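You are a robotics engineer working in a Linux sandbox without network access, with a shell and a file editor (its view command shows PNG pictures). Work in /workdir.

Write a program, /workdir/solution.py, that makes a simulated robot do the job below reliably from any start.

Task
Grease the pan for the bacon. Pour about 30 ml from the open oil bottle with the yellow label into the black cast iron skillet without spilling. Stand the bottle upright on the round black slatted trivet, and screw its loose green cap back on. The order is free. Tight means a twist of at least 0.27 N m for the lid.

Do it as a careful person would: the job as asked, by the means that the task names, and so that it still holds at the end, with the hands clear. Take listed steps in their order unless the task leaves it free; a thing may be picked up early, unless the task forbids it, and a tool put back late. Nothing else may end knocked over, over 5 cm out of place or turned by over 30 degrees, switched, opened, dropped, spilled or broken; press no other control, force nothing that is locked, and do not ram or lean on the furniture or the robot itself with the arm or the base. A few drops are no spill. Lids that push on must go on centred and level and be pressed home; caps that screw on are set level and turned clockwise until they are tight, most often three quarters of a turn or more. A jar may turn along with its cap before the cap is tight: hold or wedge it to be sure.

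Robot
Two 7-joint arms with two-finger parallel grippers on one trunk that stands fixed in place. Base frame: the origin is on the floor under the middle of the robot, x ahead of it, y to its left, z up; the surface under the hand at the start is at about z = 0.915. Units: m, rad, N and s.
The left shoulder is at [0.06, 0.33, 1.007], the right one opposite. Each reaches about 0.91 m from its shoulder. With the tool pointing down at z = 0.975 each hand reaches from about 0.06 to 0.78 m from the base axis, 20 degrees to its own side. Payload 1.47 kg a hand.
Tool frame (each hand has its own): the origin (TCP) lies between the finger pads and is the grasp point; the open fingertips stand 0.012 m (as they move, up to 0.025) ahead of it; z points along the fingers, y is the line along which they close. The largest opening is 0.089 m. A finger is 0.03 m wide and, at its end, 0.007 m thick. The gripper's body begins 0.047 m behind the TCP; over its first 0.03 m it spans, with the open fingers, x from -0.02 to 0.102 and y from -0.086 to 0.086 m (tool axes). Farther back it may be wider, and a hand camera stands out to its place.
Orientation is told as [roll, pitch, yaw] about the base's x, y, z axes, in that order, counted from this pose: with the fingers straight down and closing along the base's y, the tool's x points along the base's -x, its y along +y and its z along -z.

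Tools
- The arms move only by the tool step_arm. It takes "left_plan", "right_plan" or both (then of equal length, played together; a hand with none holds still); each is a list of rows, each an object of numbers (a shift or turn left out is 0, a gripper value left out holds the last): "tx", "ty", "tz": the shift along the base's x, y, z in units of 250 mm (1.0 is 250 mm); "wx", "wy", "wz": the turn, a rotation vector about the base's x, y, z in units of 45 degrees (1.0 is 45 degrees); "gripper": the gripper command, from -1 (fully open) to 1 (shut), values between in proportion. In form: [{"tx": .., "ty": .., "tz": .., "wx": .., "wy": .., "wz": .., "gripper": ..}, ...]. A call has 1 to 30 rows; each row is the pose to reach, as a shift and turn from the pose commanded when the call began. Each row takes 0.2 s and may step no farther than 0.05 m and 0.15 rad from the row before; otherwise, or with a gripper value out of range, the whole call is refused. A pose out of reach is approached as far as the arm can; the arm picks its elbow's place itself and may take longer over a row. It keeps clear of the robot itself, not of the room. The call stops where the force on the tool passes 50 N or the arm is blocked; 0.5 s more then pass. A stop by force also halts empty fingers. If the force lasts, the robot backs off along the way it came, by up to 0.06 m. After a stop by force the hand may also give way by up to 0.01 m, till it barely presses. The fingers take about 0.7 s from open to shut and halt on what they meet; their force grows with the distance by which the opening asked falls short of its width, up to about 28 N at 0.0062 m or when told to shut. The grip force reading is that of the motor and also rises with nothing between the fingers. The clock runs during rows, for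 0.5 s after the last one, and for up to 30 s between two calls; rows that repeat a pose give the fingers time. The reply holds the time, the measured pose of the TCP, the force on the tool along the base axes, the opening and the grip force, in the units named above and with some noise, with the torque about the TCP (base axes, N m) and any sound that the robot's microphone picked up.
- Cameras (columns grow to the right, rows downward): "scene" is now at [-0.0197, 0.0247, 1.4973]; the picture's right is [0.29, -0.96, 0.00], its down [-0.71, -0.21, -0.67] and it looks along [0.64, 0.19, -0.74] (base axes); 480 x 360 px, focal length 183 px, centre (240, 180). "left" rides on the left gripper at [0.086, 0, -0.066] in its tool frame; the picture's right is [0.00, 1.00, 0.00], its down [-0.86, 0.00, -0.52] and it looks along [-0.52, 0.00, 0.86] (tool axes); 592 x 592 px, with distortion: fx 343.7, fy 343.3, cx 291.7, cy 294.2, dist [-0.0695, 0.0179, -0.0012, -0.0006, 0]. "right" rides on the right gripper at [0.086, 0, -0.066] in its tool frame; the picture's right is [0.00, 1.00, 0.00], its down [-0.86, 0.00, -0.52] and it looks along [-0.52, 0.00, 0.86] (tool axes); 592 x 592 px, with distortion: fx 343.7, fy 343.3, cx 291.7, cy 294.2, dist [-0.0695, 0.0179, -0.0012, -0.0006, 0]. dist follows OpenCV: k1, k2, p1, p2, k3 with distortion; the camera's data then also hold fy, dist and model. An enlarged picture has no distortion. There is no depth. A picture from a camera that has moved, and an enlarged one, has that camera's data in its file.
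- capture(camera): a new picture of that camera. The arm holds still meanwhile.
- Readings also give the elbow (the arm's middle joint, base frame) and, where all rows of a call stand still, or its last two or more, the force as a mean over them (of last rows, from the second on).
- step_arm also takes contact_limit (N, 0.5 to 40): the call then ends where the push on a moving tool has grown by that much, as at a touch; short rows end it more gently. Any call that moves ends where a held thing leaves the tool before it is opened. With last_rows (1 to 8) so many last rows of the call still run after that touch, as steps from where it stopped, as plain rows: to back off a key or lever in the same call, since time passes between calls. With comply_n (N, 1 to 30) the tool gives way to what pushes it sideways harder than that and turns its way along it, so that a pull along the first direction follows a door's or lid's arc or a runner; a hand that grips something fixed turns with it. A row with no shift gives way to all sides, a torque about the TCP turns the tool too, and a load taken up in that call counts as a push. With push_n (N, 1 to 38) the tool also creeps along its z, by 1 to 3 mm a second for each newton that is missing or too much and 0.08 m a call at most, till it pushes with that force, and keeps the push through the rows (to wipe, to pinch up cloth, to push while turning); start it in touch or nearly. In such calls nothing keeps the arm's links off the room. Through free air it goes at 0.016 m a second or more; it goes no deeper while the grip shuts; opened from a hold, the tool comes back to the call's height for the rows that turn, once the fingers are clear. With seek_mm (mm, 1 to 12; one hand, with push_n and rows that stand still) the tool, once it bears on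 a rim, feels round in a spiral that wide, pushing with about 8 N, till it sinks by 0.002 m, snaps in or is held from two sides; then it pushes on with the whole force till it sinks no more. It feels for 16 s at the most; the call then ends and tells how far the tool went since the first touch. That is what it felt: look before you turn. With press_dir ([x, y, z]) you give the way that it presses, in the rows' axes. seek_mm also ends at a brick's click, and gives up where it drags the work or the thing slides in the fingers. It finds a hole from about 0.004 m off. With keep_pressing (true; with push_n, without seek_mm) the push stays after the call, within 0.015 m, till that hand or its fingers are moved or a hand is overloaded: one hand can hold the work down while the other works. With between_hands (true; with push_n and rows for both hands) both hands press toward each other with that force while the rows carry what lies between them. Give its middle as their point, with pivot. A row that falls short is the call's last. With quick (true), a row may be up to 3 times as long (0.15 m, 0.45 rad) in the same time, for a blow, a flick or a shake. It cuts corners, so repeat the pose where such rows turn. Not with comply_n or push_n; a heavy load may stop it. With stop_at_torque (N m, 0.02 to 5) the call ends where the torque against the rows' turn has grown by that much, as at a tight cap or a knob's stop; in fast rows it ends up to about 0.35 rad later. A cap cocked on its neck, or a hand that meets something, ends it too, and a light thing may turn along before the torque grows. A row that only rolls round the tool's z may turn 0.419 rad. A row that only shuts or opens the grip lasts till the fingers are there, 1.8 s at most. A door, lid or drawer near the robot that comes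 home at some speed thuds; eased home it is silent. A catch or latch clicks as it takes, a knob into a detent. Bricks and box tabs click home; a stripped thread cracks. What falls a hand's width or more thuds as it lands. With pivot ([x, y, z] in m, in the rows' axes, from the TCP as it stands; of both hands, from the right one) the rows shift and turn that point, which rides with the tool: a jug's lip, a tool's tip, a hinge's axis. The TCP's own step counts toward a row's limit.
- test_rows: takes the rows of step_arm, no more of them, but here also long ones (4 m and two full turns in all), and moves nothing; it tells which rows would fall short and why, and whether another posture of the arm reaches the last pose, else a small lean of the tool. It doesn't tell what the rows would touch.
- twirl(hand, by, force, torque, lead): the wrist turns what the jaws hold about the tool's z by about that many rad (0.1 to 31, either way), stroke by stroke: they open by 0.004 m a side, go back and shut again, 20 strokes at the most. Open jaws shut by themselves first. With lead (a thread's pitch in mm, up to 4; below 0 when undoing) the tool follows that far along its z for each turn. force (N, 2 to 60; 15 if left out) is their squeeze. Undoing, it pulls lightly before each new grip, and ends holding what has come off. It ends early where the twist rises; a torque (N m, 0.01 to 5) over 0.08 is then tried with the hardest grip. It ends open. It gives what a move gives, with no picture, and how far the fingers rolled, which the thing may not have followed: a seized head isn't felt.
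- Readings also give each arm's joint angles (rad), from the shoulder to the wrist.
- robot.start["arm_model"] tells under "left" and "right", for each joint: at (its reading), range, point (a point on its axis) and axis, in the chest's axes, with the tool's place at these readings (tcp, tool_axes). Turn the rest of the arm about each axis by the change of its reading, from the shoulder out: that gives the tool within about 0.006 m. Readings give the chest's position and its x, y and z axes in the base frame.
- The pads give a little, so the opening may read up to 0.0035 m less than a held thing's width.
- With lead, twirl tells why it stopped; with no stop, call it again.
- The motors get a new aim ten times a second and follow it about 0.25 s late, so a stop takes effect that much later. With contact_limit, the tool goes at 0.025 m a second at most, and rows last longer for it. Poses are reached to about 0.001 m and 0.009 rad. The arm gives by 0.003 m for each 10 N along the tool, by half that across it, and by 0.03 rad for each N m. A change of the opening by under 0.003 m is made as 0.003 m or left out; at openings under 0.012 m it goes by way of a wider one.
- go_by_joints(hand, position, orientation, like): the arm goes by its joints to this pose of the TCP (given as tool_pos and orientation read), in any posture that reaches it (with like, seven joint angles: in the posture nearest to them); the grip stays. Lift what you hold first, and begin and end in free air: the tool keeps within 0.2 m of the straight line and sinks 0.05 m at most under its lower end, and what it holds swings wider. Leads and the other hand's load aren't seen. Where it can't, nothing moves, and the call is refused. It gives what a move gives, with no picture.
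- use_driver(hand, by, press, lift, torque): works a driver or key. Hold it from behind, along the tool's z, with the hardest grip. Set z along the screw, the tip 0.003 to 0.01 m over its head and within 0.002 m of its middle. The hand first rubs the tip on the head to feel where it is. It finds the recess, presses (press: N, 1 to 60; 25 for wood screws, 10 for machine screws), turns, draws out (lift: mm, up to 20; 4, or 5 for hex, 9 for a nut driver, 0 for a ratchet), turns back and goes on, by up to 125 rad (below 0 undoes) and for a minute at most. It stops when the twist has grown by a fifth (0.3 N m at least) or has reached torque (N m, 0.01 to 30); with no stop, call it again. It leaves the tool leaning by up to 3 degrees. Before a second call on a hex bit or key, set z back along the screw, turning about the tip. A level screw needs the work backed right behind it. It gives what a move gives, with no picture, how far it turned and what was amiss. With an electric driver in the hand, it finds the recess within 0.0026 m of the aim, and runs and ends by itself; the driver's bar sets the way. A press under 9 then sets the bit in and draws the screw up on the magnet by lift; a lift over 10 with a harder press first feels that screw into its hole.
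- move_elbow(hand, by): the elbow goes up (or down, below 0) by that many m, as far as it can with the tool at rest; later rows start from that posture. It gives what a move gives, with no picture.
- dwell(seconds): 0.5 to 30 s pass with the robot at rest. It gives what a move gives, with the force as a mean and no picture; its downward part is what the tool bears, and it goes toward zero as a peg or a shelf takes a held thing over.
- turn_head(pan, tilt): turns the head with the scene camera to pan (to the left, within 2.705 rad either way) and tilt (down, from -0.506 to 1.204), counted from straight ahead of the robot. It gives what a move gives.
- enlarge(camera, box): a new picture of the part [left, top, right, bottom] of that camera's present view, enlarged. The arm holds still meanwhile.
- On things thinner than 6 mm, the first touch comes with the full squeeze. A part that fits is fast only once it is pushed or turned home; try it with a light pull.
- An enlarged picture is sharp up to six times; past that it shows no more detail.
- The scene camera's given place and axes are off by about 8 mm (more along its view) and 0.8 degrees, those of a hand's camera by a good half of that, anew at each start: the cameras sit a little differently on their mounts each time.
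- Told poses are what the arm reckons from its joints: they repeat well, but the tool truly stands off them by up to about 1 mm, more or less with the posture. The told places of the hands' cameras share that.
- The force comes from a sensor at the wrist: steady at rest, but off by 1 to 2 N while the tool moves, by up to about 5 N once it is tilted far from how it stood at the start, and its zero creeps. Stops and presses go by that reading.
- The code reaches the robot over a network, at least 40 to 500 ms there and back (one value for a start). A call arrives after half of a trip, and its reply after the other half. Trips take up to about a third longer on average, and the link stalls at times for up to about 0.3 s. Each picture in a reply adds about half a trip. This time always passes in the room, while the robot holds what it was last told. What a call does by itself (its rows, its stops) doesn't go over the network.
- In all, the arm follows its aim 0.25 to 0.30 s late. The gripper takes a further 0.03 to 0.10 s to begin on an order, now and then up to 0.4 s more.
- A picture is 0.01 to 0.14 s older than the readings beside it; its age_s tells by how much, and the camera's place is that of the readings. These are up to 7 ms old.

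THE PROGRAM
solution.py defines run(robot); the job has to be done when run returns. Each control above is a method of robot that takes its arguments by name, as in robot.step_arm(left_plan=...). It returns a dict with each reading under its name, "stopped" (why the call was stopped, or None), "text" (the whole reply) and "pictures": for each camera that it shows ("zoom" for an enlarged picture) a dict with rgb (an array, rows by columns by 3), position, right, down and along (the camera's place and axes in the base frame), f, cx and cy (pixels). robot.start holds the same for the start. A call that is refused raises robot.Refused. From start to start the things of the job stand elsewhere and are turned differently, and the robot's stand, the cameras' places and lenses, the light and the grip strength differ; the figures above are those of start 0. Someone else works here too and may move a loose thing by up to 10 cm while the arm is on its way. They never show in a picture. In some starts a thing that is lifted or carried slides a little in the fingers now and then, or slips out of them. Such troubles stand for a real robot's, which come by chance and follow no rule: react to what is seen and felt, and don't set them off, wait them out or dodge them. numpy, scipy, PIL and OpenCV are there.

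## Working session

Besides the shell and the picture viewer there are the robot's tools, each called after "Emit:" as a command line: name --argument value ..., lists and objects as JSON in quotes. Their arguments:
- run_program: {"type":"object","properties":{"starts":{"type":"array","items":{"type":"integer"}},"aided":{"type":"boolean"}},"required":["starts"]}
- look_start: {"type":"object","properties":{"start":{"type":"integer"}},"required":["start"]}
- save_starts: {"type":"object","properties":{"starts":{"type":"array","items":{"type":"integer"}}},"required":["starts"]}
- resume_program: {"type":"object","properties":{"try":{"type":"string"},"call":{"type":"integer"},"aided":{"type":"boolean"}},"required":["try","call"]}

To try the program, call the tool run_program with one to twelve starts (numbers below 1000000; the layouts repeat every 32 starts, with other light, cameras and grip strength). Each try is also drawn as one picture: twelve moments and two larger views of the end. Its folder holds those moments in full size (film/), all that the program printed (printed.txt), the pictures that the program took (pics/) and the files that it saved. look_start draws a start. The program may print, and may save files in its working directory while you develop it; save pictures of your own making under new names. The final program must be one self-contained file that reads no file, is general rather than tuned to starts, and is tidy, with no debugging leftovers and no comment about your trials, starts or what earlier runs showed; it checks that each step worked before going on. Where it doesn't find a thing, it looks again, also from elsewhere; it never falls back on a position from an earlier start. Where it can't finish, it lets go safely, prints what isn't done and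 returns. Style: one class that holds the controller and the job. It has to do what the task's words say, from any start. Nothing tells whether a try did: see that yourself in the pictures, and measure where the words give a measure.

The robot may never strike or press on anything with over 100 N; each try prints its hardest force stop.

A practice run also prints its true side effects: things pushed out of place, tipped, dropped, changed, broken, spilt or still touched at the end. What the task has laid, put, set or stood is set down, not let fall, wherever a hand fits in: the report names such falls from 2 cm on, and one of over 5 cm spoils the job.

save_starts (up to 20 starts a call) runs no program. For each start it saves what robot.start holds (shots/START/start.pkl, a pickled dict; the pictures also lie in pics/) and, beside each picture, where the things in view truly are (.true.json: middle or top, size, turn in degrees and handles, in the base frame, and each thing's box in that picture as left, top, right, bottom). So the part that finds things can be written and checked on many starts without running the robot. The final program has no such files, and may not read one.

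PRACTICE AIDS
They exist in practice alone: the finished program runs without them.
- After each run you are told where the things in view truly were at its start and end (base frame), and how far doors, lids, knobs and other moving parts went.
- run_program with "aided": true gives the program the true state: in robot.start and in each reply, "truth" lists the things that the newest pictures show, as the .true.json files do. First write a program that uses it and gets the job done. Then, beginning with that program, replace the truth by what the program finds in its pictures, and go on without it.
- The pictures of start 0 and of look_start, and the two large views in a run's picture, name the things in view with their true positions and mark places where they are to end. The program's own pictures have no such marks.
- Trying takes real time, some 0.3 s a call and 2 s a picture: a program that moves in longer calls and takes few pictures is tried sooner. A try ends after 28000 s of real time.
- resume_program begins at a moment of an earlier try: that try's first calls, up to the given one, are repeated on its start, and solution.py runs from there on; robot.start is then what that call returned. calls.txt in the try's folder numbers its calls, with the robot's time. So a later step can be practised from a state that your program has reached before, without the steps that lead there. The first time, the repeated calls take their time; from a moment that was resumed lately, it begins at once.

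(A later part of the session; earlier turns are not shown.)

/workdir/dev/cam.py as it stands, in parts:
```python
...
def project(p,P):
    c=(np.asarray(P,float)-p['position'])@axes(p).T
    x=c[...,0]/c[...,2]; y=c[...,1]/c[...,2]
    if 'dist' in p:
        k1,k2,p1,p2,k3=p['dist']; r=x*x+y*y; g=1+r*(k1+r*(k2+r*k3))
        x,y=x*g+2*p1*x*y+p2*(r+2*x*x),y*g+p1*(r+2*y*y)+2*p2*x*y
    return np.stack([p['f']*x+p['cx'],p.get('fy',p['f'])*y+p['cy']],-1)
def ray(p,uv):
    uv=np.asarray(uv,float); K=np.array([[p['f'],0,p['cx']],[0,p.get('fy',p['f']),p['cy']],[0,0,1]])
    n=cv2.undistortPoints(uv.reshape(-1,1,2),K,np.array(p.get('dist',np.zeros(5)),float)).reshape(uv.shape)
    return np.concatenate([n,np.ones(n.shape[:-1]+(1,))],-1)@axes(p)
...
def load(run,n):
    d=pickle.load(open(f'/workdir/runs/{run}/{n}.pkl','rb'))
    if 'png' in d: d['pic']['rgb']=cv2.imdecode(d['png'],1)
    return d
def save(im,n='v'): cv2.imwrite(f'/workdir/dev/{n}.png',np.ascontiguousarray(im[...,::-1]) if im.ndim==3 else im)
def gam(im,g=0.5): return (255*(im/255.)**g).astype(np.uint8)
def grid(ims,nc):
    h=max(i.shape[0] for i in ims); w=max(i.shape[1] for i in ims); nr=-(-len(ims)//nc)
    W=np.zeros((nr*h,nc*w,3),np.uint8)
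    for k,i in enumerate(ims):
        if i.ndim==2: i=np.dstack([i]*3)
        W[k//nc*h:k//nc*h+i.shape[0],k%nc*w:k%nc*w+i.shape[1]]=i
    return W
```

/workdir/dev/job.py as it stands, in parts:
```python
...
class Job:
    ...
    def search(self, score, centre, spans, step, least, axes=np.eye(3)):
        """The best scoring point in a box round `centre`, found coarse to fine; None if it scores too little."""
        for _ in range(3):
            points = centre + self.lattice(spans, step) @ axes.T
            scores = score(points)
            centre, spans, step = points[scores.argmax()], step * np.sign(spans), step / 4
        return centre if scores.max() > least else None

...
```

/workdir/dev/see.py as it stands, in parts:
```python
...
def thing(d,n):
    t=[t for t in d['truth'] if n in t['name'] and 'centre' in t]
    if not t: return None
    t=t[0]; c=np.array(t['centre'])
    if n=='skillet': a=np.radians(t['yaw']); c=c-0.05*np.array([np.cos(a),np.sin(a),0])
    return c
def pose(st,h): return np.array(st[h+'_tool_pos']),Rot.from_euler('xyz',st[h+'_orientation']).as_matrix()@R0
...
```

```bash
            added = max(0.0, self.puddle_ml(tint) - self.poured_ml)
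            self.poured_ml += added
            if self.poured_ml > TARGET_ML - 1.5 or lost_ml > self.poured_ml + 50 or self.tilt() > steepest:
                break
            flowing = flowing or added > 0.5
            if flowing:
                flow = added / (seconds + 0.2)
                boost = 0.5 if flow < 1.5 else 0.0
                steeper = added / OIL_ML_PER_DEGREE + boost
                seconds = float(np.clip(0.9 * (TARGET_ML - self.poured_ml) / (flow + 5 * boost) - 0.2, 0.2, 2.0))
            else:
                steeper, seconds = 1.0, 1.0
        return abs(self.poured_ml - TARGET_ML) < 6

    def pour(self):
        if self.poured_ml > TARGET_ML - 4:
            return self.poured_ml < TARGET_ML + 6
        pan = self.find_pan()
        self.rest_left()
        self.take_bottle()
        # The fuller the bottle, the sooner the oil reaches its mouth.
        onset = np.radians(np.clip(84.3 - 2.8 * (self.weight(1.0) - 6.44), 70, 88))
        yaw = self.pouring_yaw(pan)
        self.carry(self.pouring_place(pan, yaw), yaw)
        if self.slide() > 0.03:
            raise RuntimeError("the bottle has slid too far to pour from it")
        pan = self.watch_pan(pan)
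        place = self.pouring_place(pan, yaw)
        self.move("right", self.at(place, self.place("right")[2]), self.sideways(yaw, 0.5), spin=0.3)
        self.move("right", place, self.sideways(yaw, onset - np.radians(7)), spin=0.25)
        enough = self.meter_oil(self.aim(pan, yaw), yaw, onset + np.radians(10))
        self.stand_upright()
        self.rest_left()
        return enough

    # ---------------------------------------------------------------- the cap

    def see_cap_in_hand(self, view):
        """The held cap's middle in the tool frame, or None."""
        if not 0.03 < self.state["left_width"] < 0.042:
            return None
        place, axes = self.place("left"), self.axes("left")
        middle = place + (CAP_GRIP_Z - COUNTER - CAP_HEIGHT / 2) * axes[:, 2]
        cap = self.fit_cap(view, middle, [0.016, 0.004, 0], axes @ TOOL_DOWN)
        return None if cap is None else (cap - place) @ axes

    def cap_sits_well(self, view):
        now = self.see_cap_in_hand(view)
        return now is not None and np.linalg.norm(now - self.cap_in_hand) < 0.002

    def reach_cap(self, axes):
        """Bring the left hand just over the cap; returns where the cap is, or None if it is not there."""
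        self.grip("left", FULL_OPENING)
        cap = self.find_cap()
        for z in (1.1, 0.985, 0.985):
            self.move("left", self.at(cap, z), axes, within=0.03)
            before, cap = cap, self.fit_cap(self.view("left"), cap, [0.12, 0.12, 0])
            if cap is None or (z < 1 and self.apart(cap, before) < 0.006):
                return cap
        return None

    def grip_cap(self):
        """Grip the lying cap twice at right angles, which centres it in the hand; True if it is held."""
        first, second = map(self.downward, CAP_YAWS)
        cap = self.reach_cap(first)
        if cap is None:
            return False
        self.grip("left", 0.062)
        if self.glide("left", self.at(cap, CAP_GRIP_Z), first, speed=0.03, contact_limit=6):
            return False
        if self.grip("left", 0.0) < 0.03:
            return False
        middle = self.at(self.place("left"), CAP_GRIP_Z)
        self.grip("left", 0.056)
        self.settle("left", middle, second)
        self.grip("left", 0.0)
        self.cap_in_hand = self.see_cap_in_hand(self.view("left"))
        return self.cap_in_hand is not None

    def take_cap(self):
        for _ in range(6):
            if self.grip_cap():
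                self.glide("left", self.at(self.place("left"), 1.0), speed=0.05)
                if self.cap_sits_well(self.view("left")):
                    return
            self.put_cap_down(self.place("left"))
            self.rest_left()
        raise RuntimeError("the cap could not be picked up")

    def put_cap_down(self, spot):
        """Set the cap down on the counter, if the hand holds it, and open the fingers."""
        if self.cap_in_hand is not None and self.state["left_width"] > 0.03:
            for z in (1.1, 0.98):
                if self.place("left")[2] > z:
                    self.move("left", self.at(spot, z), within=0.03)
            self.glide("left", self.at(spot, CAP_GRIP_Z - 0.002), speed=0.02, contact_limit=4)
        self.grip("left", FULL_OPENING)
        self.cap_in_hand = None

    def locate_neck(self):
        """The neck's place under the held cap. Two looks at right angles cancel the camera's error."""
        near, seen, turns = self.place("right"), [], []
        for yaw in reversed(CAP_YAWS):
            axes = self.downward(yaw)
            self.move("left", self.at(near, 1.245), axes)
            view = self.view("left")
            if not self.cap_sits_well(view):
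                raise RuntimeError("the cap has slid in the fingers")
            near = self.fit_standing_neck(view, near, 0.022)
            if near is None:
                raise RuntimeError("the bottle's neck is not seen under the cap")
            seen.append(near[:2])
            turns.append(axes[:2, :2])
        return seen[1] - turns[1] @ np.linalg.solve(turns[0] - turns[1], seen[0] - seen[1])

    def seat_cap(self, neck):
        """Lower the cap over the neck, feeling round for the way in if it lands on the rim; True if it is on."""
        axes = self.downward(CAP_YAWS[0])
        on_rim = CAP_GRIP_Z + BOTTLE_HEIGHT
        self.settle("left", self.at(neck, on_rim + 0.005), axes)
        if not self.glide("left", self.at(neck, on_rim - 0.018), speed=0.01, contact_limit=5):
            return False
        if self.place("left")[2] > on_rim - 0.008:
            self.rows("left", [(NOUGHT, NOUGHT)] * 3, push_n=6, seek_mm=4)
        if not on_rim - 0.016 < self.place("left")[2] < on_rim - 0.008:
            return False
        self.glide("left", self.at(neck, self.place("left")[2]), axes, speed=0.01)
        return True

    def tighten_cap(self, least_turn):
        """Turn the seated cap clockwise till it is tight. One that jams before `least_turn` is taken off again."""
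        turned = 0.0
        for _ in range(2):
            reply = self.call("twirl", hand="left", by=10.0, force=20, torque=TIGHT_TWIST, lead=3)
            turned += abs(reply["fingers rolled"])
            if reply["stopped"]:
                break
        if "torque asked" in (reply["stopped"] or "") and turned >= least_turn:
            self.cap_in_hand = None
            self.capped = True
            return True
        self.call("twirl", hand="left", by=-min(turned, 6.0) - 1.0, force=30, lead=-3)
        self.grip("left", 0.0)
        if self.glide("left", self.at(self.place("left"), 1.245), speed=0.02, contact_limit=6):
            self.cap_in_hand = None
            self.capped = True
            raise RuntimeError("the cap is stuck on the neck")
        self.cap_in_hand = self.see_cap_in_hand(self.view("left"))
        if self.cap_in_hand is None:
            raise RuntimeError("the cap is no longer in the hand")
        return False

    def cap_bottle(self):
        if self.capped:
            return False
        if not self.bottle_held:
            self.take_bottle()
        self.carry(RIGHT_WAIT)
        self.take_cap()
        self.withdraw_left(LEFT_WAIT)
        self.carry(self.find_free_spot())
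        self.set_down(COUNTER)
        # Pressed on to the counter, the bottle stands plumb and does not rock under the cap.
        if not (self.grip_anew() and self.lower_until(-10.0)):
            raise RuntimeError("the bottle could not be held down for capping")
        for least_turn in (2.0, 2.0, 0.0):
            if self.seat_cap(self.locate_neck()) and self.tighten_cap(least_turn):
                self.grip("left", FULL_OPENING)
                self.rest_left()
                return self.see_neck(self.place("right"))[0] is not None
            self.rise("left", 1.245, speed=0.03)
        raise RuntimeError("the cap could not be screwed on")

    # ---------------------------------------------------------------- the trivet

    def is_over_trivet(self):
        """Look at the trivet past the held bottle and note where it now is; True if the bottle is over its middle."""
        view = self.look(np.arctan2(self.trivet[1], self.trivet[0]), 0.85)
        seen = self.fit_trivet(view, self.trivet, [0.128, 0.128, 0], 0.22)
        self.trivet = seen if seen is not None and self.apart(seen, self.trivet) < 0.06 else None
        return self.trivet is not None and self.apart(self.trivet, self.place("right")) < 0.015

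    def put_bottle_away(self):
        if not self.bottle_held or self.place("right")[2] < CARRY_Z - 0.05:
            self.take_bottle()
        for _ in range(6):
            if self.trivet is None:
                self.rest_right()
                self.trivet = self.find_trivet()
            self.carry(self.trivet)
            if self.is_over_trivet():
                self.set_down(TRIVET_TOP)
                if self.is_over_trivet():
                    break
        else:
            raise RuntimeError("the bottle could not be centred on the trivet")
        self.release_bottle()
        self.rest_right()
        neck, _ = self.see_neck(self.trivet, TRIVET_TOP)
        return neck is not None and self.apart(neck, self.trivet) < 0.04

    # ---------------------------------------------------------------- the whole job

    def clear_bottle(self):
        """Take the right hand, with the bottle if it holds it, out of the left hand's way."""
        if self.bottle_held and self.check_hold():
            self.carry(RIGHT_WAIT)
        else:
            self.rest_right()

    def return_cap(self):
        if self.cap_in_hand is not None:
            self.withdraw_left(LEFT_WAIT)
            self.guarded(self.clear_bottle)
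            self.put_cap_down(self.find_free_spot())
        self.grip("left", FULL_OPENING)

    def return_bottle(self):
        self.clear_bottle()
        if self.bottle_held:
            self.carry(self.find_free_spot())
            self.set_down(COUNTER)
            self.release_bottle()

    def guarded(self, step):
        """Run a step; returns what it returns, or None after reporting what broke it off."""
        try:
            return step()
        except (RuntimeError, self.robot.Refused) as trouble:
            print("Trouble:", trouble)
            return None

    def let_go(self):
        """Set what the hands hold down on bare counter, and take both hands out of the way."""
        for _ in range(3):
            for step in (self.stand_upright, self.return_cap, self.rest_left, self.return_bottle, self.rest_right):
                self.guarded(step)
            if not self.bottle_held and self.cap_in_hand is None:
                return

    def persist(self, step):
        """Do a part of the job, anew from empty hands each time that it is broken off; True if it got done."""
        for _ in range(4):
            done = self.guarded(step)
            if not done:
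                self.let_go()
            if done is not None:
                return done
        return False

    def run(self):
        parts = {"pour the oil": self.pour, "screw the cap on": self.cap_bottle,
                 "stand the bottle on the trivet": self.put_bottle_away}
        self.guarded(self.get_ready)
        not_done = [name for name, step in parts.items() if not self.persist(step)]
        print(f"About {self.poured_ml:.0f} ml of oil are in the skillet.")
        print("Not done: " + ", ".join(not_done) + "." if not_done else "All done.")


def run(robot):
    with warnings.catch_warnings():
        warnings.filterwarnings("ignore", message="Gimbal lock")
        Job(robot).run()
E
awk 'length>120{print FILENAME": "FNR}' job.py; python -m pyflakes job.py 2>/dev/null; python -c "import job"
python - <<'E'
import re
h=open('harness.py').read()
h=h.replace("p, R = s.pose(h);","p, R = s.place(h), s.axes(h);").replace("_fmt(s.pose('right')[0]), _fmt(s.pose('left')[0])","_fmt(s.place('right')), _fmt(s.place('left'))")
h=h.replace("'call', 'pose', 'rows',","'call', 'place', 'axes', 'stance', 'greenness', 'neck_height', 'slide', 'right_yaw', 'fit_standing_neck', 'search', 'look', 'guarded', 'rows',")
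h=h.replace("_trace('puddle_ml', True)\n","""_search = Job.search
def _s(s, score, centre, spans, step, least, axes=np.eye(3)):
    p = _search(s, score, centre, spans, step, -1e9, axes); v = float(score(p[None])[0])
    _log(s, ' search', _fmt(score), _fmt(p), '%.2f' % v, '' if v > least else 'LOW')
    return p if v > least else None
Job.search = _s
_tb_, _su = Job.watch_pan, Job.stand_upright
def _lvl(s, tag):
    o = s.robot.r.capture(camera='right'); v = o['pictures']['right']
    _pk.dump(dict(pic={k: x for k, x in v.items() if k != 'rgb'}, png=cv2.imencode('.png', v['rgb'])[1], truth=o.get('truth'), mount=s.mount['right'], st={k: x for k, x in s.state.items() if k not in ('pictures', 'truth', 'text', 'arm_model')}), open(tag + '.pkl', 'wb')); s.robot.n += 1
def _wp(s, pan):
    r = _tb_(s, pan)
    if s.bottle_held and s.tilt() < 0.1 and s.poured_ml == 0: _lvl(s, 'level0')
    return r
_pour = Job.pour
def _p(s):
    r = _pour(s); _lvl(s, 'level1'); return r
Job.watch_pan, Job.pour = _wp, _p
""")
open('harness.py','w').write(h)
E
cd ..; cat dev/job.py dev/harness.py > solution.py; grep -n "fingers rolled" -r runs/012_start1/printed.txt | head -3
```

```text
45:['time_s: 235.8', 'left_tool_pos: [0.4005, 0.0814, 1.2124]', 'left_orientation: [0.0, 0.004, 2.442]', 'left_wrist_force: [0.3, 0.1, 0.0]', 'left_mean force: [0.16, 0.07, 0.07]', 'left_ft_torque: [-0.01, 0.03, 0.0]', 'left_width: 0.0552', 'left_gripper_force: 0.1', 'left_joint angles: [0.347, -0.08, 0.26, 1.412, 0.023, 1.803, -0.087]', 'left_elbow: [0.081, 0.308, 1.3031]', 'fingers rolled: 9.39', 'strokes: 6', 'stopped: the twist at the wrist rose to the torque asked for']
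```

Emit:
run_program --starts '[1,30,8,28]' --aided true

```text
start 1: the program ran to its end; ended at 135 s after 72 calls; force stops 0; side effects: oil is still touched; picture: runs/023_start1/film.png
truly, at the start (base frame, m): sunflower oil bottle middle [0.449, 0.186, 1.051], turned 30.0 degrees; cast iron skillet middle [0.796, -0.078, 0.954], turned -179.0 degrees; trivet top [0.439, -0.178, 0.933], turned 178.0 degrees; trivet middle [0.439, -0.178, 0.924], turned 178.0 degrees; lid middle [0.41, 0.02, 0.924], turned -90.0 degrees
truly, at the end (base frame, m): sunflower oil bottle middle [0.692, -0.018, 1.185], turned 18.0 degrees; cast iron skillet middle [0.796, -0.078, 0.954], turned -179.0 degrees; trivet top [0.439, -0.178, 0.933], turned 178.0 degrees; lid middle [0.41, 0.02, 0.924], turned -90.0 degrees; trivet middle [0.439, -0.178, 0.924], turned 178.0 degrees; pepper mill middle [0.45, 0.45, 1.005], turned -90.0 degrees; bacon rasher middle [0.958, 0.239, 0.991]; bacon rasher middle [0.958, 0.25, 0.99]; bacon rasher middle [0.96, 0.263, 0.988]; white bacon plate middle [0.953, 0.279, 0.984], turned -90.0 degrees; bacon rasher middle [0.961, 0.273, 0.983]
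truly, parts that move: soap pump slides from 0 (shut) to 14 (open) mm: -0 at the start, -0 to -0 on the way, -0 at the end
Traceback (most recent call last):
  File "solution.py", line 1060, in run
    try: _run(_Proxy(robot))
         ~~~~^^^^^^^^^^^^^^^
  File "solution.py", line 987, in run
    Job(robot).run()
    ~~~~~~~~~~~~~~^^
  File "solution.py", line 979, in run
    not_done = [name for name, step in parts.items() if not self.persist(step)]
                                                            ~~~~~~~~~~~~^^^^^^
  File "solution.py", line 1009, in g
    _log(s, name, _fmt(a[:1] if name == 'search' else a), '->', _fmt(r)); return r
                  ~~~~^^^^^^^^^^^^^^^^^^^^^^^^^^^^^^^^^^
  File "solution.py", line 997, in _fmt
    if isinstance(x, (tuple, list)): return '(' + ','.join(_fmt(i) for i in x) + ')'
                                                  ~~~~~~~~^^^^^^^^^^^^^^^^^^^^
  File "solution.py", line 997, in <genexpr>
    if isinstance(x, (tuple, list)): return '(' + ','.join(_fmt(i) for i in x) + ')'
                                                           ~~~~^^^
  File "solution.py", line 998, in _fmt
    if callable(x): return x.__qualname__.split('.')[1]
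                           ~~~~~~~~~~~~~~~~~~~~~~~~~^^^
IndexError: list index out of range

start 30: the program ran to its end; ended at 150 s after 78 calls; force stops 0; side effects: oil is still touched; picture: runs/023_start30/film.png
truly, at the start (base frame, m): sunflower oil bottle middle [0.427, 0.16, 1.051], turned 177.0 degrees; cast iron skillet middle [0.955, -0.213, 0.954], turned -6.0 degrees; trivet top [0.54, -0.236, 0.933], turned -162.0 degrees; lid middle [0.51, -0.08, 0.924], turned -90.0 degrees
truly, at the end (base frame, m): sunflower oil bottle middle [0.75, -0.143, 1.181], turned 163.0 degrees; cast iron skillet middle [0.955, -0.213, 0.954], turned -6.0 degrees; trivet top [0.54, -0.236, 0.933], turned -162.0 degrees; trivet middle [0.54, -0.236, 0.924], turned -162.0 degrees; lid middle [0.51, -0.08, 0.924], turned -90.0 degrees; pepper mill middle [0.55, 0.35, 1.005], turned -90.0 degrees; bacon rasher middle [1.058, 0.139, 0.991]
truly, parts that move: disposer button slides from 0 (shut) to 6 (open) mm: -0 at the start, -0 to -0 on the way, -0 at the end
Traceback (most recent call last):
  File "solution.py", line 1060, in run
    try: _run(_Proxy(robot))
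         ~~~~^^^^^^^^^^^^^^^
  File "solution.py", line 987, in run
    Job(robot).run()
    ~~~~~~~~~~~~~~^^
  File "solution.py", line 979, in run
    not_done = [name for name, step in parts.items() if not self.persist(step)]
                                                            ~~~~~~~~~~~~^^^^^^
  File "solution.py", line 1009, in g
    _log(s, name, _fmt(a[:1] if name == 'search' else a), '->', _fmt(r)); return r
                  ~~~~^^^^^^^^^^^^^^^^^^^^^^^^^^^^^^^^^^
  File "solution.py", line 997, in _fmt
    if isinstance(x, (tuple, list)): return '(' + ','.join(_fmt(i) for i in x) + ')'
                                                  ~~~~~~~~^^^^^^^^^^^^^^^^^^^^
  File "solution.py", line 997, in <genexpr>
    if isinstance(x, (tuple, list)): return '(' + ','.join(_fmt(i) for i in x) + ')'
                                                           ~~~~^^^
  File "solution.py", line 998, in _fmt
    if callable(x): return x.__qualname__.split('.')[1]
                           ~~~~~~~~~~~~~~~~~~~~~~~~~^^^
IndexError: list index out of range

start 8: the program ran to its end; ended at 146 s after 85 calls; force stops 0; side effects: oil is still touched; picture: runs/023_start8/film.png
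truly, at the start (base frame, m): sunflower oil bottle middle [0.498, 0.277, 1.051], turned -71.0 degrees; cast iron skillet middle [0.801, -0.033, 0.954], turned -7.0 degrees; trivet top [0.426, -0.187, 0.933], turned 28.0 degrees; pepper mill middle [0.4, 0.5, 1.005], turned -90.0 degrees; trivet middle [0.426, -0.187, 0.924], turned 28.0 degrees; lid middle [0.36, 0.07, 0.924], turned -90.0 degrees
truly, at the end (base frame, m): sunflower oil bottle middle [0.6, 0.041, 1.182], turned -105.0 degrees; cast iron skillet middle [0.801, -0.033, 0.954], turned -7.0 degrees; trivet top [0.426, -0.187, 0.933], turned 28.0 degrees; lid middle [0.36, 0.07, 0.924], turned -90.0 degrees; trivet middle [0.426, -0.187, 0.924], turned 28.0 degrees; pepper mill middle [0.4, 0.5, 1.005], turned -90.0 degrees; bacon rasher middle [0.908, 0.289, 0.991]; bacon rasher middle [0.908, 0.301, 0.99]; bacon rasher middle [0.91, 0.313, 0.988]
truly, parts that move: soap pump slides from 0 (shut) to 14 (open) mm: -0 at the start, -0 to -0 on the way, -0 at the end; soap spout collar turns from 0 (shut) to 60 (open) degrees: 0 at the start, 0 to 0 on the way, 0 at the end; disposer button slides from 0 (shut) to 6 (open) mm: -0 at the start, -0 to -0 on the way, -0 at the end
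Traceback (most recent call last):
  File "solution.py", line 1060, in run
    try: _run(_Proxy(robot))
         ~~~~^^^^^^^^^^^^^^^
  File "solution.py", line 987, in run
    Job(robot).run()
    ~~~~~~~~~~~~~~^^
  File "solution.py", line 979, in run
    not_done = [name for name, step in parts.items() if not self.persist(step)]
                                                            ~~~~~~~~~~~~^^^^^^
  File "solution.py", line 1009, in g
    _log(s, name, _fmt(a[:1] if name == 'search' else a), '->', _fmt(r)); return r
                  ~~~~^^^^^^^^^^^^^^^^^^^^^^^^^^^^^^^^^^
  File "solution.py", line 997, in _fmt
    if isinstance(x, (tuple, list)): return '(' + ','.join(_fmt(i) for i in x) + ')'
                                                  ~~~~~~~~^^^^^^^^^^^^^^^^^^^^
  File "solution.py", line 997, in <genexpr>
    if isinstance(x, (tuple, list)): return '(' + ','.join(_fmt(i) for i in x) + ')'
                                                           ~~~~^^^
  File "solution.py", line 998, in _fmt
    if callable(x): return x.__qualname__.split('.')[1]
                           ~~~~~~~~~~~~~~~~~~~~~~~~~^^^
IndexError: list index out of range

start 28: the program ran to its end; ended at 110 s after 70 calls; force stops 0; side effects: oil is still touched; picture: runs/023_start28/film.png
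truly, at the start (base frame, m): sunflower oil bottle middle [0.254, 0.13, 1.051], turned 45.0 degrees; cast iron skillet middle [0.777, -0.034, 0.954], turned 175.0 degrees; trivet top [0.414, -0.207, 0.933], turned -97.0 degrees; lid middle [0.31, 0.02, 0.924], turned -90.0 degrees; trivet middle [0.414, -0.207, 0.924], turned -97.0 degrees; pepper mill middle [0.35, 0.45, 1.005], turned -90.0 degrees
truly, at the end (base frame, m): sunflower oil bottle middle [0.682, 0.029, 1.18], turned 11.0 degrees; cast iron skillet middle [0.777, -0.034, 0.954], turned 175.0 degrees; trivet top [0.414, -0.207, 0.933], turned -97.0 degrees; bacon rasher middle [0.858, 0.239, 0.991]; bacon rasher middle [0.858, 0.251, 0.99]; bacon rasher middle [0.86, 0.263, 0.988]; bacon rasher middle [0.861, 0.274, 0.983]; white bacon plate middle [0.853, 0.279, 0.984], turned -90.0 degrees; pepper mill middle [0.35, 0.45, 1.005], turned -90.0 degrees; bacon rasher middle [0.85, 0.32, 0.982]; bacon rasher middle [0.846, 0.327, 0.986]; trivet middle [0.414, -0.207, 0.924], turned -97.0 degrees; lid middle [0.31, 0.02, 0.924], turned -90.0 degrees; hob minus key middle [1.055, 0.045, 0.922], slid to -0.0 (shut 0.0, open 0.002); large zone key middle [1.055, -0.03, 0.922], slid to -0.0 (shut 0.0, open 0.002); hob plus key middle [1.055, 0.09, 0.922], slid to -0.0 (shut 0.0, open 0.002)
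truly, parts that move: soap pump slides from 0 (shut) to 14 (open) mm: -0 at the start, -0 to -0 on the way, -0 at the end; disposer button slides from 0 (shut) to 6 (open) mm: -0 at the start, -0 to -0 on the way, -0 at the end; hob minus key slides from 0 (shut) to 2 (open) mm: -0 at the start, -0 to -0 on the way, -0 at the end; large zone key slides from 0 (shut) to 2 (open) mm: -0 at the start, -0 to -0 on the way, -0 at the end; hob plus key slides from 0 (shut) to 2 (open) mm: -0 at the start, -0 to -0 on the way, -0 at the end
Traceback (most recent call last):
  File "solution.py", line 1060, in run
    try: _run(_Proxy(robot))
         ~~~~^^^^^^^^^^^^^^^
  File "solution.py", line 987, in run
    Job(robot).run()
    ~~~~~~~~~~~~~~^^
  File "solution.py", line 979, in run
    not_done = [name for name, step in parts.items() if not self.persist(step)]
                                                            ~~~~~~~~~~~~^^^^^^
  File "solution.py", line 1009, in g
    _log(s, name, _fmt(a[:1] if name == 'search' else a), '->', _fmt(r)); return r
                  ~~~~^^^^^^^^^^^^^^^^^^^^^^^^^^^^^^^^^^
  File "solution.py", line 997, in _fmt
    if isinstance(x, (tuple, list)): return '(' + ','.join(_fmt(i) for i in x) + ')'
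                                                  ~~~~~~~~^^^^^^^^^^^^^^^^^^^^
  File "solution.py", line 997, in <genexpr>
    if isinstance(x, (tuple, list)): return '(' + ','.join(_fmt(i) for i in x) + ')'
                                                           ~~~~^^^
  File "solution.py", line 998, in _fmt
    if callable(x): return x.__qualname__.split('.')[1]
                           ~~~~~~~~~~~~~~~~~~~~~~~~~^^^
IndexError: list index out of range
```

```bash
cd /workdir/dev; sed -i "s/return x.__qualname__.split('.')\[1\]/return (x.__qualname__.split('.') + ['f'])[1]/" harness.py
for s in 1 30 8 28; do echo == $s; grep -E "weight \(1\)|puddle|LOW|Trouble|CALL" ../runs/023_start$s/trace.txt | awk '{printf "%s ", $NF=="LOW"? $0 : ($2=="puddle_ml"? "["substr($NF,1,4)"]" : ($2=="CALL"? $0 : $NF))} END{print ""}' | cut -c1-900; done
python - <<'E'
import cam
ims=[]
for s in (1,30,8,28):
    for n in ('level0','level1'):
        ims.append(cam.gam(cam.load('023_start%d'%s,n)['pic']['rgb'],0.7)[:400,100:490])
cam.save(cam.grid(ims,4))
E
```

```text
== 1
6.46 6.28 6.4 [0] 6.26 [0] 6.34 [0] 6.42 [0] 6.32 [3.76] 6.31 [6.19] 6.18 [14.1] 6.17 [21.5] 6.13 [28.4] 6.13 [30.5] 
== 30
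8.79 8.84 8.92 [0] 9.04 [0] 8.71 [0] 8.98 [0] 8.52 [0] 8.84 [2.90] 8.66 [6.33] 8.48 [10.1] 8.3 [14.0] 8.73 [19] 8.53 [21.2] 8.39 [28.9] 
== 8
  43.4       search fit_ring [0.4979, 0.2734, 1.2423] 0.01 LOW   48.6     CALL 25 step_arm [0.4979, 0.2771, 1.0975] [0.2802, 0.4201, 1.34] ["stopped in row 12 (right hand): the force on the tool changed by as much as was asked; the commanded pose now lies on the row's line, as far along as the tool got"] 6.88 6.69 6.83 [0] 6.84 [0] 6.79 [0] 6.76 [0] 6.82 [0.84] 6.75 [9.07] 6.8 [16.1] 6.5 [25.2] 6.64 [29.2] 
== 28
7.18 6.98 7.22 [0] 6.88 [0] 7.07 [0] 6.99 [2.83] 6.75 [5.29] 7.1 [12.4] 6.44 [22.7] 6.54 [28.2] 6.72 [32.2] 
```

View /workdir/dev/v.png

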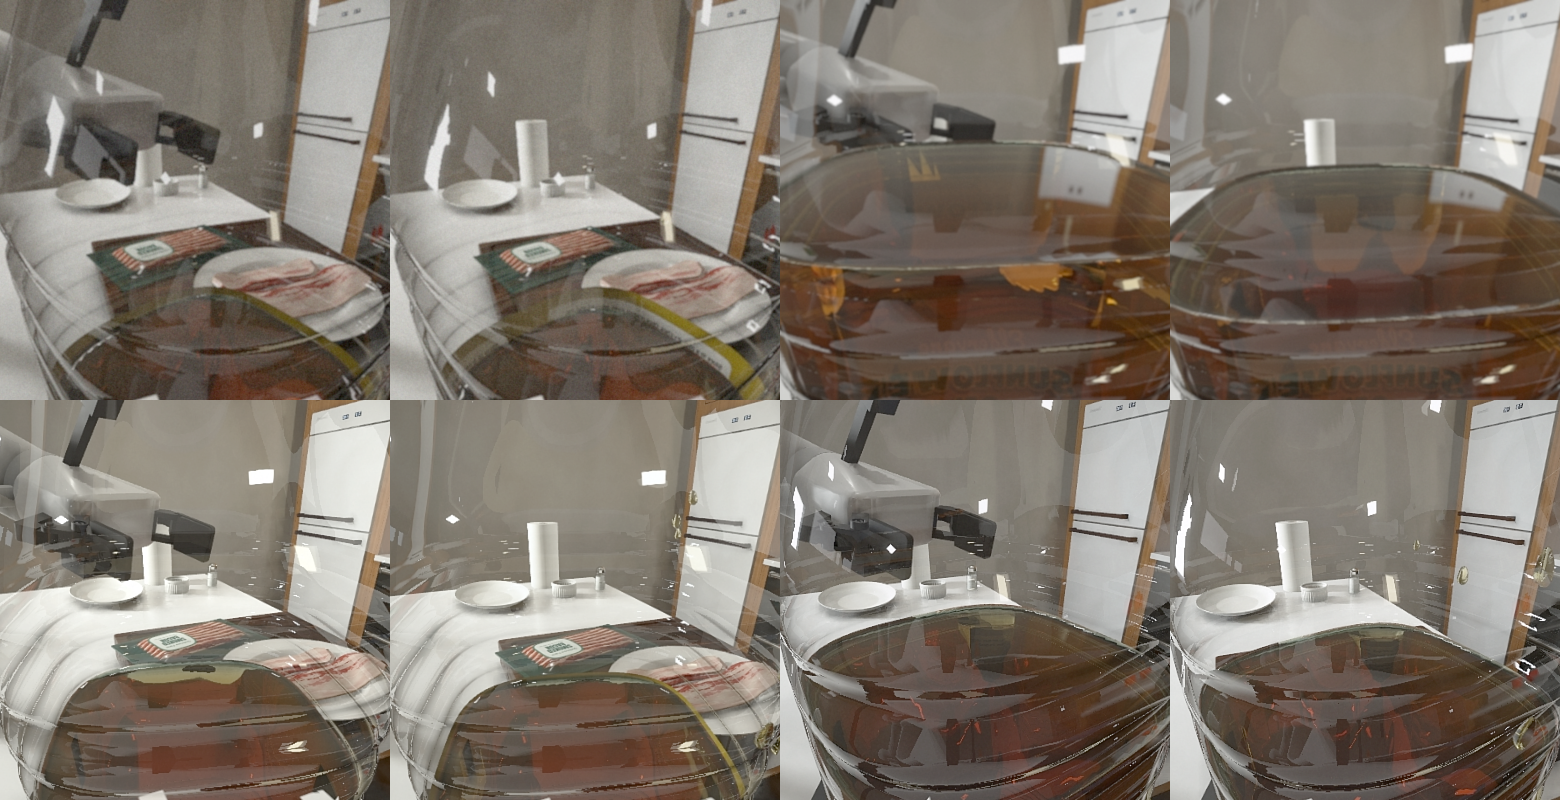

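```bash
cd /workdir/dev; cat > lv.py <<'E'
import cam, numpy as np, cv2, warnings; warnings.filterwarnings('ignore')
import see
ims=[]
for s,vs in ((30,((143,268),(165,322))),(8,((260,None),(275,None))),(28,((204,None),(223,None)))):
    for n,(vf,vn) in zip(('level0','level1'),vs):
        d=cam.load('023_start%d'%s,n); p=d['pic']; pos,R=see.pose(d['st'],'right')
        p['position']=np.array(p['position'])+R@d['mount']
        c=see.thing(d,'bottle'); rel=(c-pos)@R; eye=(p['position']-pos)@R
        rf=cam.ray(p,[292,vf])@R
        far=0.036 if s!=28 else 0.039
        h=eye[0]+rf[0]/rf[2]*(rel[2]+far-eye[2])
        o='%d %s rel %s eye %s level over foot %.4f'%(s,n,rel,eye,h-rel[0]+0.1365)
        if vn: rn=cam.ray(p,[292,vn])@R; o+=' near at %.4f'%(eye[2]+(h-eye[0])*rn[2]/rn[0]-rel[2])
        print(o)
        g=np.arange(-0.05,0.05,0.00025); Z,Y=np.meshgrid(rel[2]-g,g+rel[1],indexing='ij')
        uv=cam.project(p,pos+np.stack([np.full_like(Z,h),Y,Z],-1)@R.T).astype(np.float32)
        im=cam.gam(cv2.remap(p['rgb'],uv[...,0],uv[...,1],cv2.INTER_LINEAR),0.6).copy()
        cv2.circle(im,(200,200),int(0.038/0.00025),(255,0,0),1); ims.append(im)
cam.save(cam.grid(ims,3))
E
python lv.py
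```

```text
30 level0 rel [0.0307 0.0007 0.0015] eye [ 0.0861 -0.0014 -0.0618] level over foot 0.1793 near at -0.0385
30 level1 rel [0.0312 0.0005 0.0014] eye [ 0.0861 -0.001  -0.0621] level over foot 0.1734 near at -0.0384
8 level0 rel [ 0.0325 -0.0002  0.0027] eye [ 0.0891  0.     -0.0686] level over foot 0.1420
8 level1 rel [0.0323 0.0003 0.0034] eye [ 0.0892 -0.0002 -0.0685] level over foot 0.1363
28 level0 rel [0.0301 0.     0.0055] eye [ 0.0913 -0.005  -0.0659] level over foot 0.1651
28 level1 rel [0.0302 0.001  0.0051] eye [ 0.0911 -0.0049 -0.0664] level over foot 0.1586
```

View /workdir/dev/v.png

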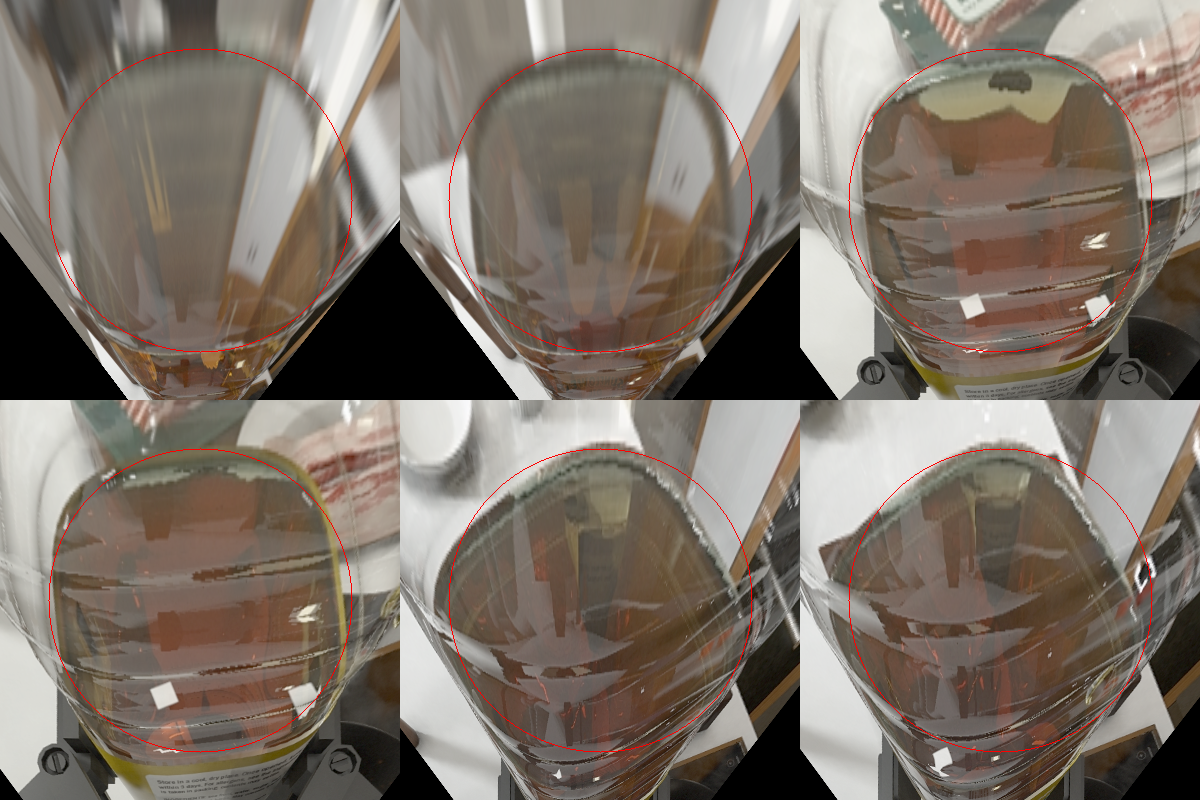

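```bash
cd /workdir; sed -i 's/^OIL_FILM = .*/OIL_FILM = 0.0022/' dev/job.py; cat dev/job.py dev/harness.py > solution.py
```

```text
(no output)
```

Emit:
run_program --starts '[1,30,8,28]' --aided true

```text
start 1: the program ran to its end; ended at 304 s after 147 calls; force stops 0; side effects: none; picture: runs/024_start1/film.png
truly, at the start (base frame, m): sunflower oil bottle middle [0.449, 0.186, 1.051], turned 30.0 degrees; cast iron skillet middle [0.796, -0.078, 0.954], turned -179.0 degrees; trivet top [0.439, -0.178, 0.933], turned 178.0 degrees; trivet middle [0.439, -0.178, 0.924], turned 178.0 degrees; lid middle [0.41, 0.02, 0.924], turned -90.0 degrees
truly, at the end (base frame, m): sunflower oil bottle middle [0.438, -0.178, 1.069], turned 32.0 degrees; cast iron skillet middle [0.796, -0.078, 0.954], turned -179.0 degrees; lid middle [0.438, -0.178, 1.201], turned -86.0 degrees; pepper mill middle [0.45, 0.45, 1.005], turned -90.0 degrees; trivet middle [0.439, -0.178, 0.924], turned 178.0 degrees; soap pump middle [0.634, -0.562, 1.053], slid to -0.0 (shut 0.0, open 0.014)
truly, parts that move: soap pump slides from 0 (shut) to 14 (open) mm: -0 at the start, -0 to -0 on the way, -0 at the end; disposer button slides from 0 (shut) to 6 (open) mm: -0 at the start, -0 to -0 on the way, -0 at the end
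About 29 ml of oil are in the skillet.
All done.

start 30: the program ran to its end; ended at 306 s after 146 calls; force stops 0; side effects: none; picture: runs/024_start30/film.png
truly, at the start (base frame, m): sunflower oil bottle middle [0.427, 0.16, 1.051], turned 177.0 degrees; cast iron skillet middle [0.955, -0.213, 0.954], turned -6.0 degrees; trivet top [0.54, -0.236, 0.933], turned -162.0 degrees; lid middle [0.51, -0.08, 0.924], turned -90.0 degrees
truly, at the end (base frame, m): sunflower oil bottle middle [0.529, -0.236, 1.069], turned 150.0 degrees; cast iron skillet middle [0.955, -0.213, 0.954], turned -6.0 degrees; lid middle [0.529, -0.236, 1.201], turned -107.0 degrees; trivet middle [0.54, -0.236, 0.924], turned -162.0 degrees; pepper mill middle [0.55, 0.35, 1.005], turned -90.0 degrees
truly, parts that move: disposer button slides from 0 (shut) to 6 (open) mm: -0 at the start, -0 to -0 on the way, -0 at the end; soap pump slides from 0 (shut) to 14 (open) mm: -0 at the start, -0 to -0 on the way, -0 at the end
About 29 ml of oil are in the skillet.
All done.

start 8: the program ran to its end; ended at 281 s after 141 calls; force stops 0; side effects: none; picture: runs/024_start8/film.png
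truly, at the start (base frame, m): sunflower oil bottle middle [0.498, 0.277, 1.051], turned -71.0 degrees; cast iron skillet middle [0.801, -0.033, 0.954], turned -7.0 degrees; trivet top [0.426, -0.187, 0.933], turned 28.0 degrees; pepper mill middle [0.4, 0.5, 1.005], turned -90.0 degrees; trivet middle [0.426, -0.187, 0.924], turned 28.0 degrees; lid middle [0.36, 0.07, 0.924], turned -90.0 degrees
truly, at the end (base frame, m): sunflower oil bottle middle [0.424, -0.194, 1.069], turned -97.0 degrees; cast iron skillet middle [0.801, -0.033, 0.954], turned -7.0 degrees; lid middle [0.424, -0.194, 1.201], turned -88.0 degrees; pepper mill middle [0.4, 0.5, 1.005], turned -90.0 degrees; soap pump middle [0.584, -0.512, 1.053], slid to -0.0 (shut 0.0, open 0.014); trivet middle [0.426, -0.187, 0.924], turned 28.0 degrees; disposer button middle [0.578, -0.392, 0.933], slid to -0.0 (shut 0.0, open 0.006)
truly, parts that move: soap pump slides from 0 (shut) to 14 (open) mm: -0 at the start, -0 to -0 on the way, -0 at the end; soap spout collar turns from 0 (shut) to 60 (open) degrees: 0 at the start, 0 to 0 on the way, 0 at the end; disposer button slides from 0 (shut) to 6 (open) mm: -0 at the start, -0 to -0 on the way, -0 at the end
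About 31 ml of oil are in the skillet.
All done.

start 28: the program ran to its end; ended at 274 s after 143 calls; force stops 0; side effects: none; picture: runs/024_start28/film.png
truly, at the start (base frame, m): sunflower oil bottle middle [0.254, 0.13, 1.051], turned 45.0 degrees; cast iron skillet middle [0.777, -0.034, 0.954], turned 175.0 degrees; trivet top [0.414, -0.207, 0.933], turned -97.0 degrees; lid middle [0.31, 0.02, 0.924], turned -90.0 degrees; trivet middle [0.414, -0.207, 0.924], turned -97.0 degrees; pepper mill middle [0.35, 0.45, 1.005], turned -90.0 degrees
truly, at the end (base frame, m): sunflower oil bottle middle [0.4, -0.203, 1.069], turned 14.0 degrees; cast iron skillet middle [0.777, -0.034, 0.954], turned 175.0 degrees; lid middle [0.4, -0.203, 1.201], turned -84.0 degrees; pepper mill middle [0.35, 0.45, 1.005], turned -90.0 degrees; trivet middle [0.414, -0.207, 0.924], turned -97.0 degrees; soap pump middle [0.534, -0.562, 1.053], slid to -0.0 (shut 0.0, open 0.014); disposer button middle [0.528, -0.442, 0.933], slid to -0.0 (shut 0.0, open 0.006)
truly, parts that move: soap pump slides from 0 (shut) to 14 (open) mm: -0 at the start, -0 to -0 on the way, -0 at the end; disposer button slides from 0 (shut) to 6 (open) mm: -0 at the start, -0 to -0 on the way, -0 at the end; hob minus key slides from 0 (shut) to 2 (open) mm: -0 at the start, -0 to -0 on the way, -0 at the end; large zone key slides from 0 (shut) to 2 (open) mm: -0 at the start, -0 to -0 on the way, -0 at the end; hob plus key slides from 0 (shut) to 2 (open) mm: -0 at the start, -0 to -0 on the way, -0 at the end
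About 31 ml of oil are in the skillet.
All done.
```

```bash
cd /workdir; cat > dev/sumr.py <<'E'
import sys,glob,re,collections
for d in sorted(glob.glob('/workdir/runs/%s_*'%sys.argv[1])):
    L=open(d+'/trace.txt').read().split('\n'); sc=collections.defaultdict(list); ev=[]; pud=[]
    for l in L:
        m=re.search(r'search (\w+) \[.*\] (-?[\d.]+) ?(LOW)?',l)
        if m: sc[m[1]].append(float(m[2]))
        if m and m[3]: ev.append('%s LOW %s@%s'%(m[1],m[2],l.split()[0]))
        if 'twirl' in l: ev.append('twirl '+str(re.findall(r'rolled: (-?[\d.]+)',l))+('' if 'torque asked' in l else l[l.index('stopp'):][:80] if 'stopp' in l else ' nostop')+' z'+re.findall(r', ([\d.]+)\] \[\'',l)[0])
        elif 'since the first touch' in l: ev.append('seek'+re.findall(r'touch: (\[.*?\])',l)[0])
        elif 'CALL' in l and 'changed by as much' not in l: ev.append(l[:6]+l[l.rindex('] [')+2:][:130])
        if 'puddle_ml' in l: pud.append('%.0f'%float(l.split()[-1]))
        if 'TRUE bottle' in l and 'in hand' in l:
            h=eval(l[l.index('in hand')+8:])
            if abs(h[0]-0.031)>0.005 or abs(h[2])>0.007: ev.append('slid%s@%s'%([round(x*1e3) for x in h],l.split()[0]))
        if '-> False' in l and not 'lower_until' in l: ev.append(l.split()[1]+' False@'+l.split()[0])
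    print(d[-9:],' '.join('%s %.2f'%(k.replace('fit_','')[:6],min(x for x in v if x>0.0 or len(v)==1)) for k,v in sc.items()),'|',','.join(pud))
    print('    ','; '.join(ev)[:900]); t=open(d+'/printed.txt').read()
    if 'Trouble' in t or 'Not done' in t: print('    ',t[:600])
E
python dev/sumr.py 024; grep -A32 "seat_cap" runs/024_start28/trace.txt | grep -v "fit_\|search cal" | cut -c1-170; grep "search fit_trivet" runs/024_*/trace.txt | cut -c10-
```

```text
24_start1 trivet 0.51 pan 0.43 ring 0.44 calibr 69.31 cap 0.76 | 0,0,0,0,5,9,14,18,23,28,29
     seek[-0.0002, 0.0002, -0.0113]; twirl ['4.241'] z1.2011
4_start28 trivet 0.42 pan 0.39 ring 0.45 calibr 67.22 cap 0.76 | 0,0,0,0,0,1,3,16,25,31
     seek[-0.0003, -0.0006, -0.0001]; twirl ['4.66'] z1.2007
4_start30 trivet 0.42 pan 0.49 ring 0.34 calibr 101.53 cap 0.72 | 0,0,0,0,0,2,10,17,24,29
     slid[22, 1, 1]@46.6; slid[23, 1, 0]@62.5; slid[23, 1, 0]@75.7; slid[24, 1, 0]@80.6; slid[24, 1, 0]@85.6; slid[23, 2, 0]@90.6; slid[23, 2, 0]@95.6; slid[23, 2, 0]@107.7; slid[22, 0, 0]@138.0; slid[22, 1, 0]@182.2; slid[22, 1, 0]@191.9; slid[21, 1, 2]@194.7; seek[0.001, 0.0022, -0.0114]; twirl ['4.503'] z1.2012
24_start8 trivet 0.44 pan 0.46 ring 0.34 calibr 77.50 cap 0.73 | 0,0,0,1,4,9,16,22,31
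     twirl ['4.643'] z1.2009
 206.0   seat_cap ([0.4114, 0.1027]) -> True
 240.7    CALL 121 twirl [0.4101, 0.0987, 1.0184] [0.4124, 0.1027, 1.2007] ['fingers rolled: 4.66', 'strokes: 4', 'stopped: the twist at the wrist rose to the torque aske
 240.7   tighten_cap (2) -> True
 242.5   grip (left,0.0887) -> 0.0888
 248.0    withdraw_left ([0.28, 0.42, 1.34]) -> None
 248.0   rest_left () -> None
 248.0   TRUE lid [0.412, 0.103, 1.183] -86.0 0 
 248.0  cap_bottle () -> True
 248.0 persist (<locals>) -> True
 251.7     TRUE bottle [0.412, 0.103, 1.182] 12.0 0 in hand [0.0335, 0.0004, 0.0047]
 251.7     TRUE lid [0.412, 0.103, 1.313] -86.0 0 
 251.7    check_hold () -> True
 251.7   take_bottle () -> None
 255.1     TRUE bottle [0.4, -0.202, 1.184] 14.0 1 in hand [0.0335, 0.0004, 0.0051]
 255.1     TRUE lid [0.399, -0.201, 1.315] -84.0 1 
 255.1    check_hold () -> True
 255.1   carry ([0.3985, -0.2065, 0.928]) -> None
 256.7   is_over_trivet () -> True
 261.6    CALL 134 step_arm [0.3985, -0.2065, 1.0372] [0.2798, 0.419, 1.3404] ["stopped in row 12 (right hand): the force on the tool changed by as much as was asked; the
 262.7     weight () -> 6.06
 264.9     weight () -> -2.49
 264.9    lower_until (2) -> True
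 264.9   set_down (0.933) -> None
 264.9    TRUE bottle [0.4, -0.203, 1.07] 14.0 0 in hand [0.0329, 0.0008, 0.0043]
 264.9    TRUE lid [0.4, -0.202, 1.201] -84.0 0 
start1/trace.txt:   8.8     search fit_trivet [0.4375, -0.1785, 0.928] 0.94 
start1/trace.txt: 283.4      search fit_trivet [0.435, -0.1725, 0.928] 0.80 
start1/trace.txt: 293.0      search fit_trivet [0.4315, -0.1735, 0.928] 0.51 
start28/trace.txt:   7.6     search fit_trivet [0.3985, -0.2065, 0.928] 0.99 
start28/trace.txt: 256.7      search fit_trivet [0.4075, -0.2025, 0.928] 0.84 
start28/trace.txt: 264.9      search fit_trivet [0.406, -0.2045, 0.928] 0.42 
start30/trace.txt:   8.3     search fit_trivet [0.527, -0.238, 0.928] 0.94 
start30/trace.txt: 285.8      search fit_trivet [0.5405, -0.237, 0.928] 0.83 
start30/trace.txt: 295.5      search fit_trivet [0.533, -0.2345, 0.928] 0.42 
start8/trace.txt:  12.7     search fit_trivet [0.4235, -0.1965, 0.928] 0.94 
start8/trace.txt: 260.5      search fit_trivet [0.4215, -0.1835, 0.928] 0.81 
start8/trace.txt: 270.5      search fit_trivet [0.421, -0.1835, 0.928] 0.44 
```

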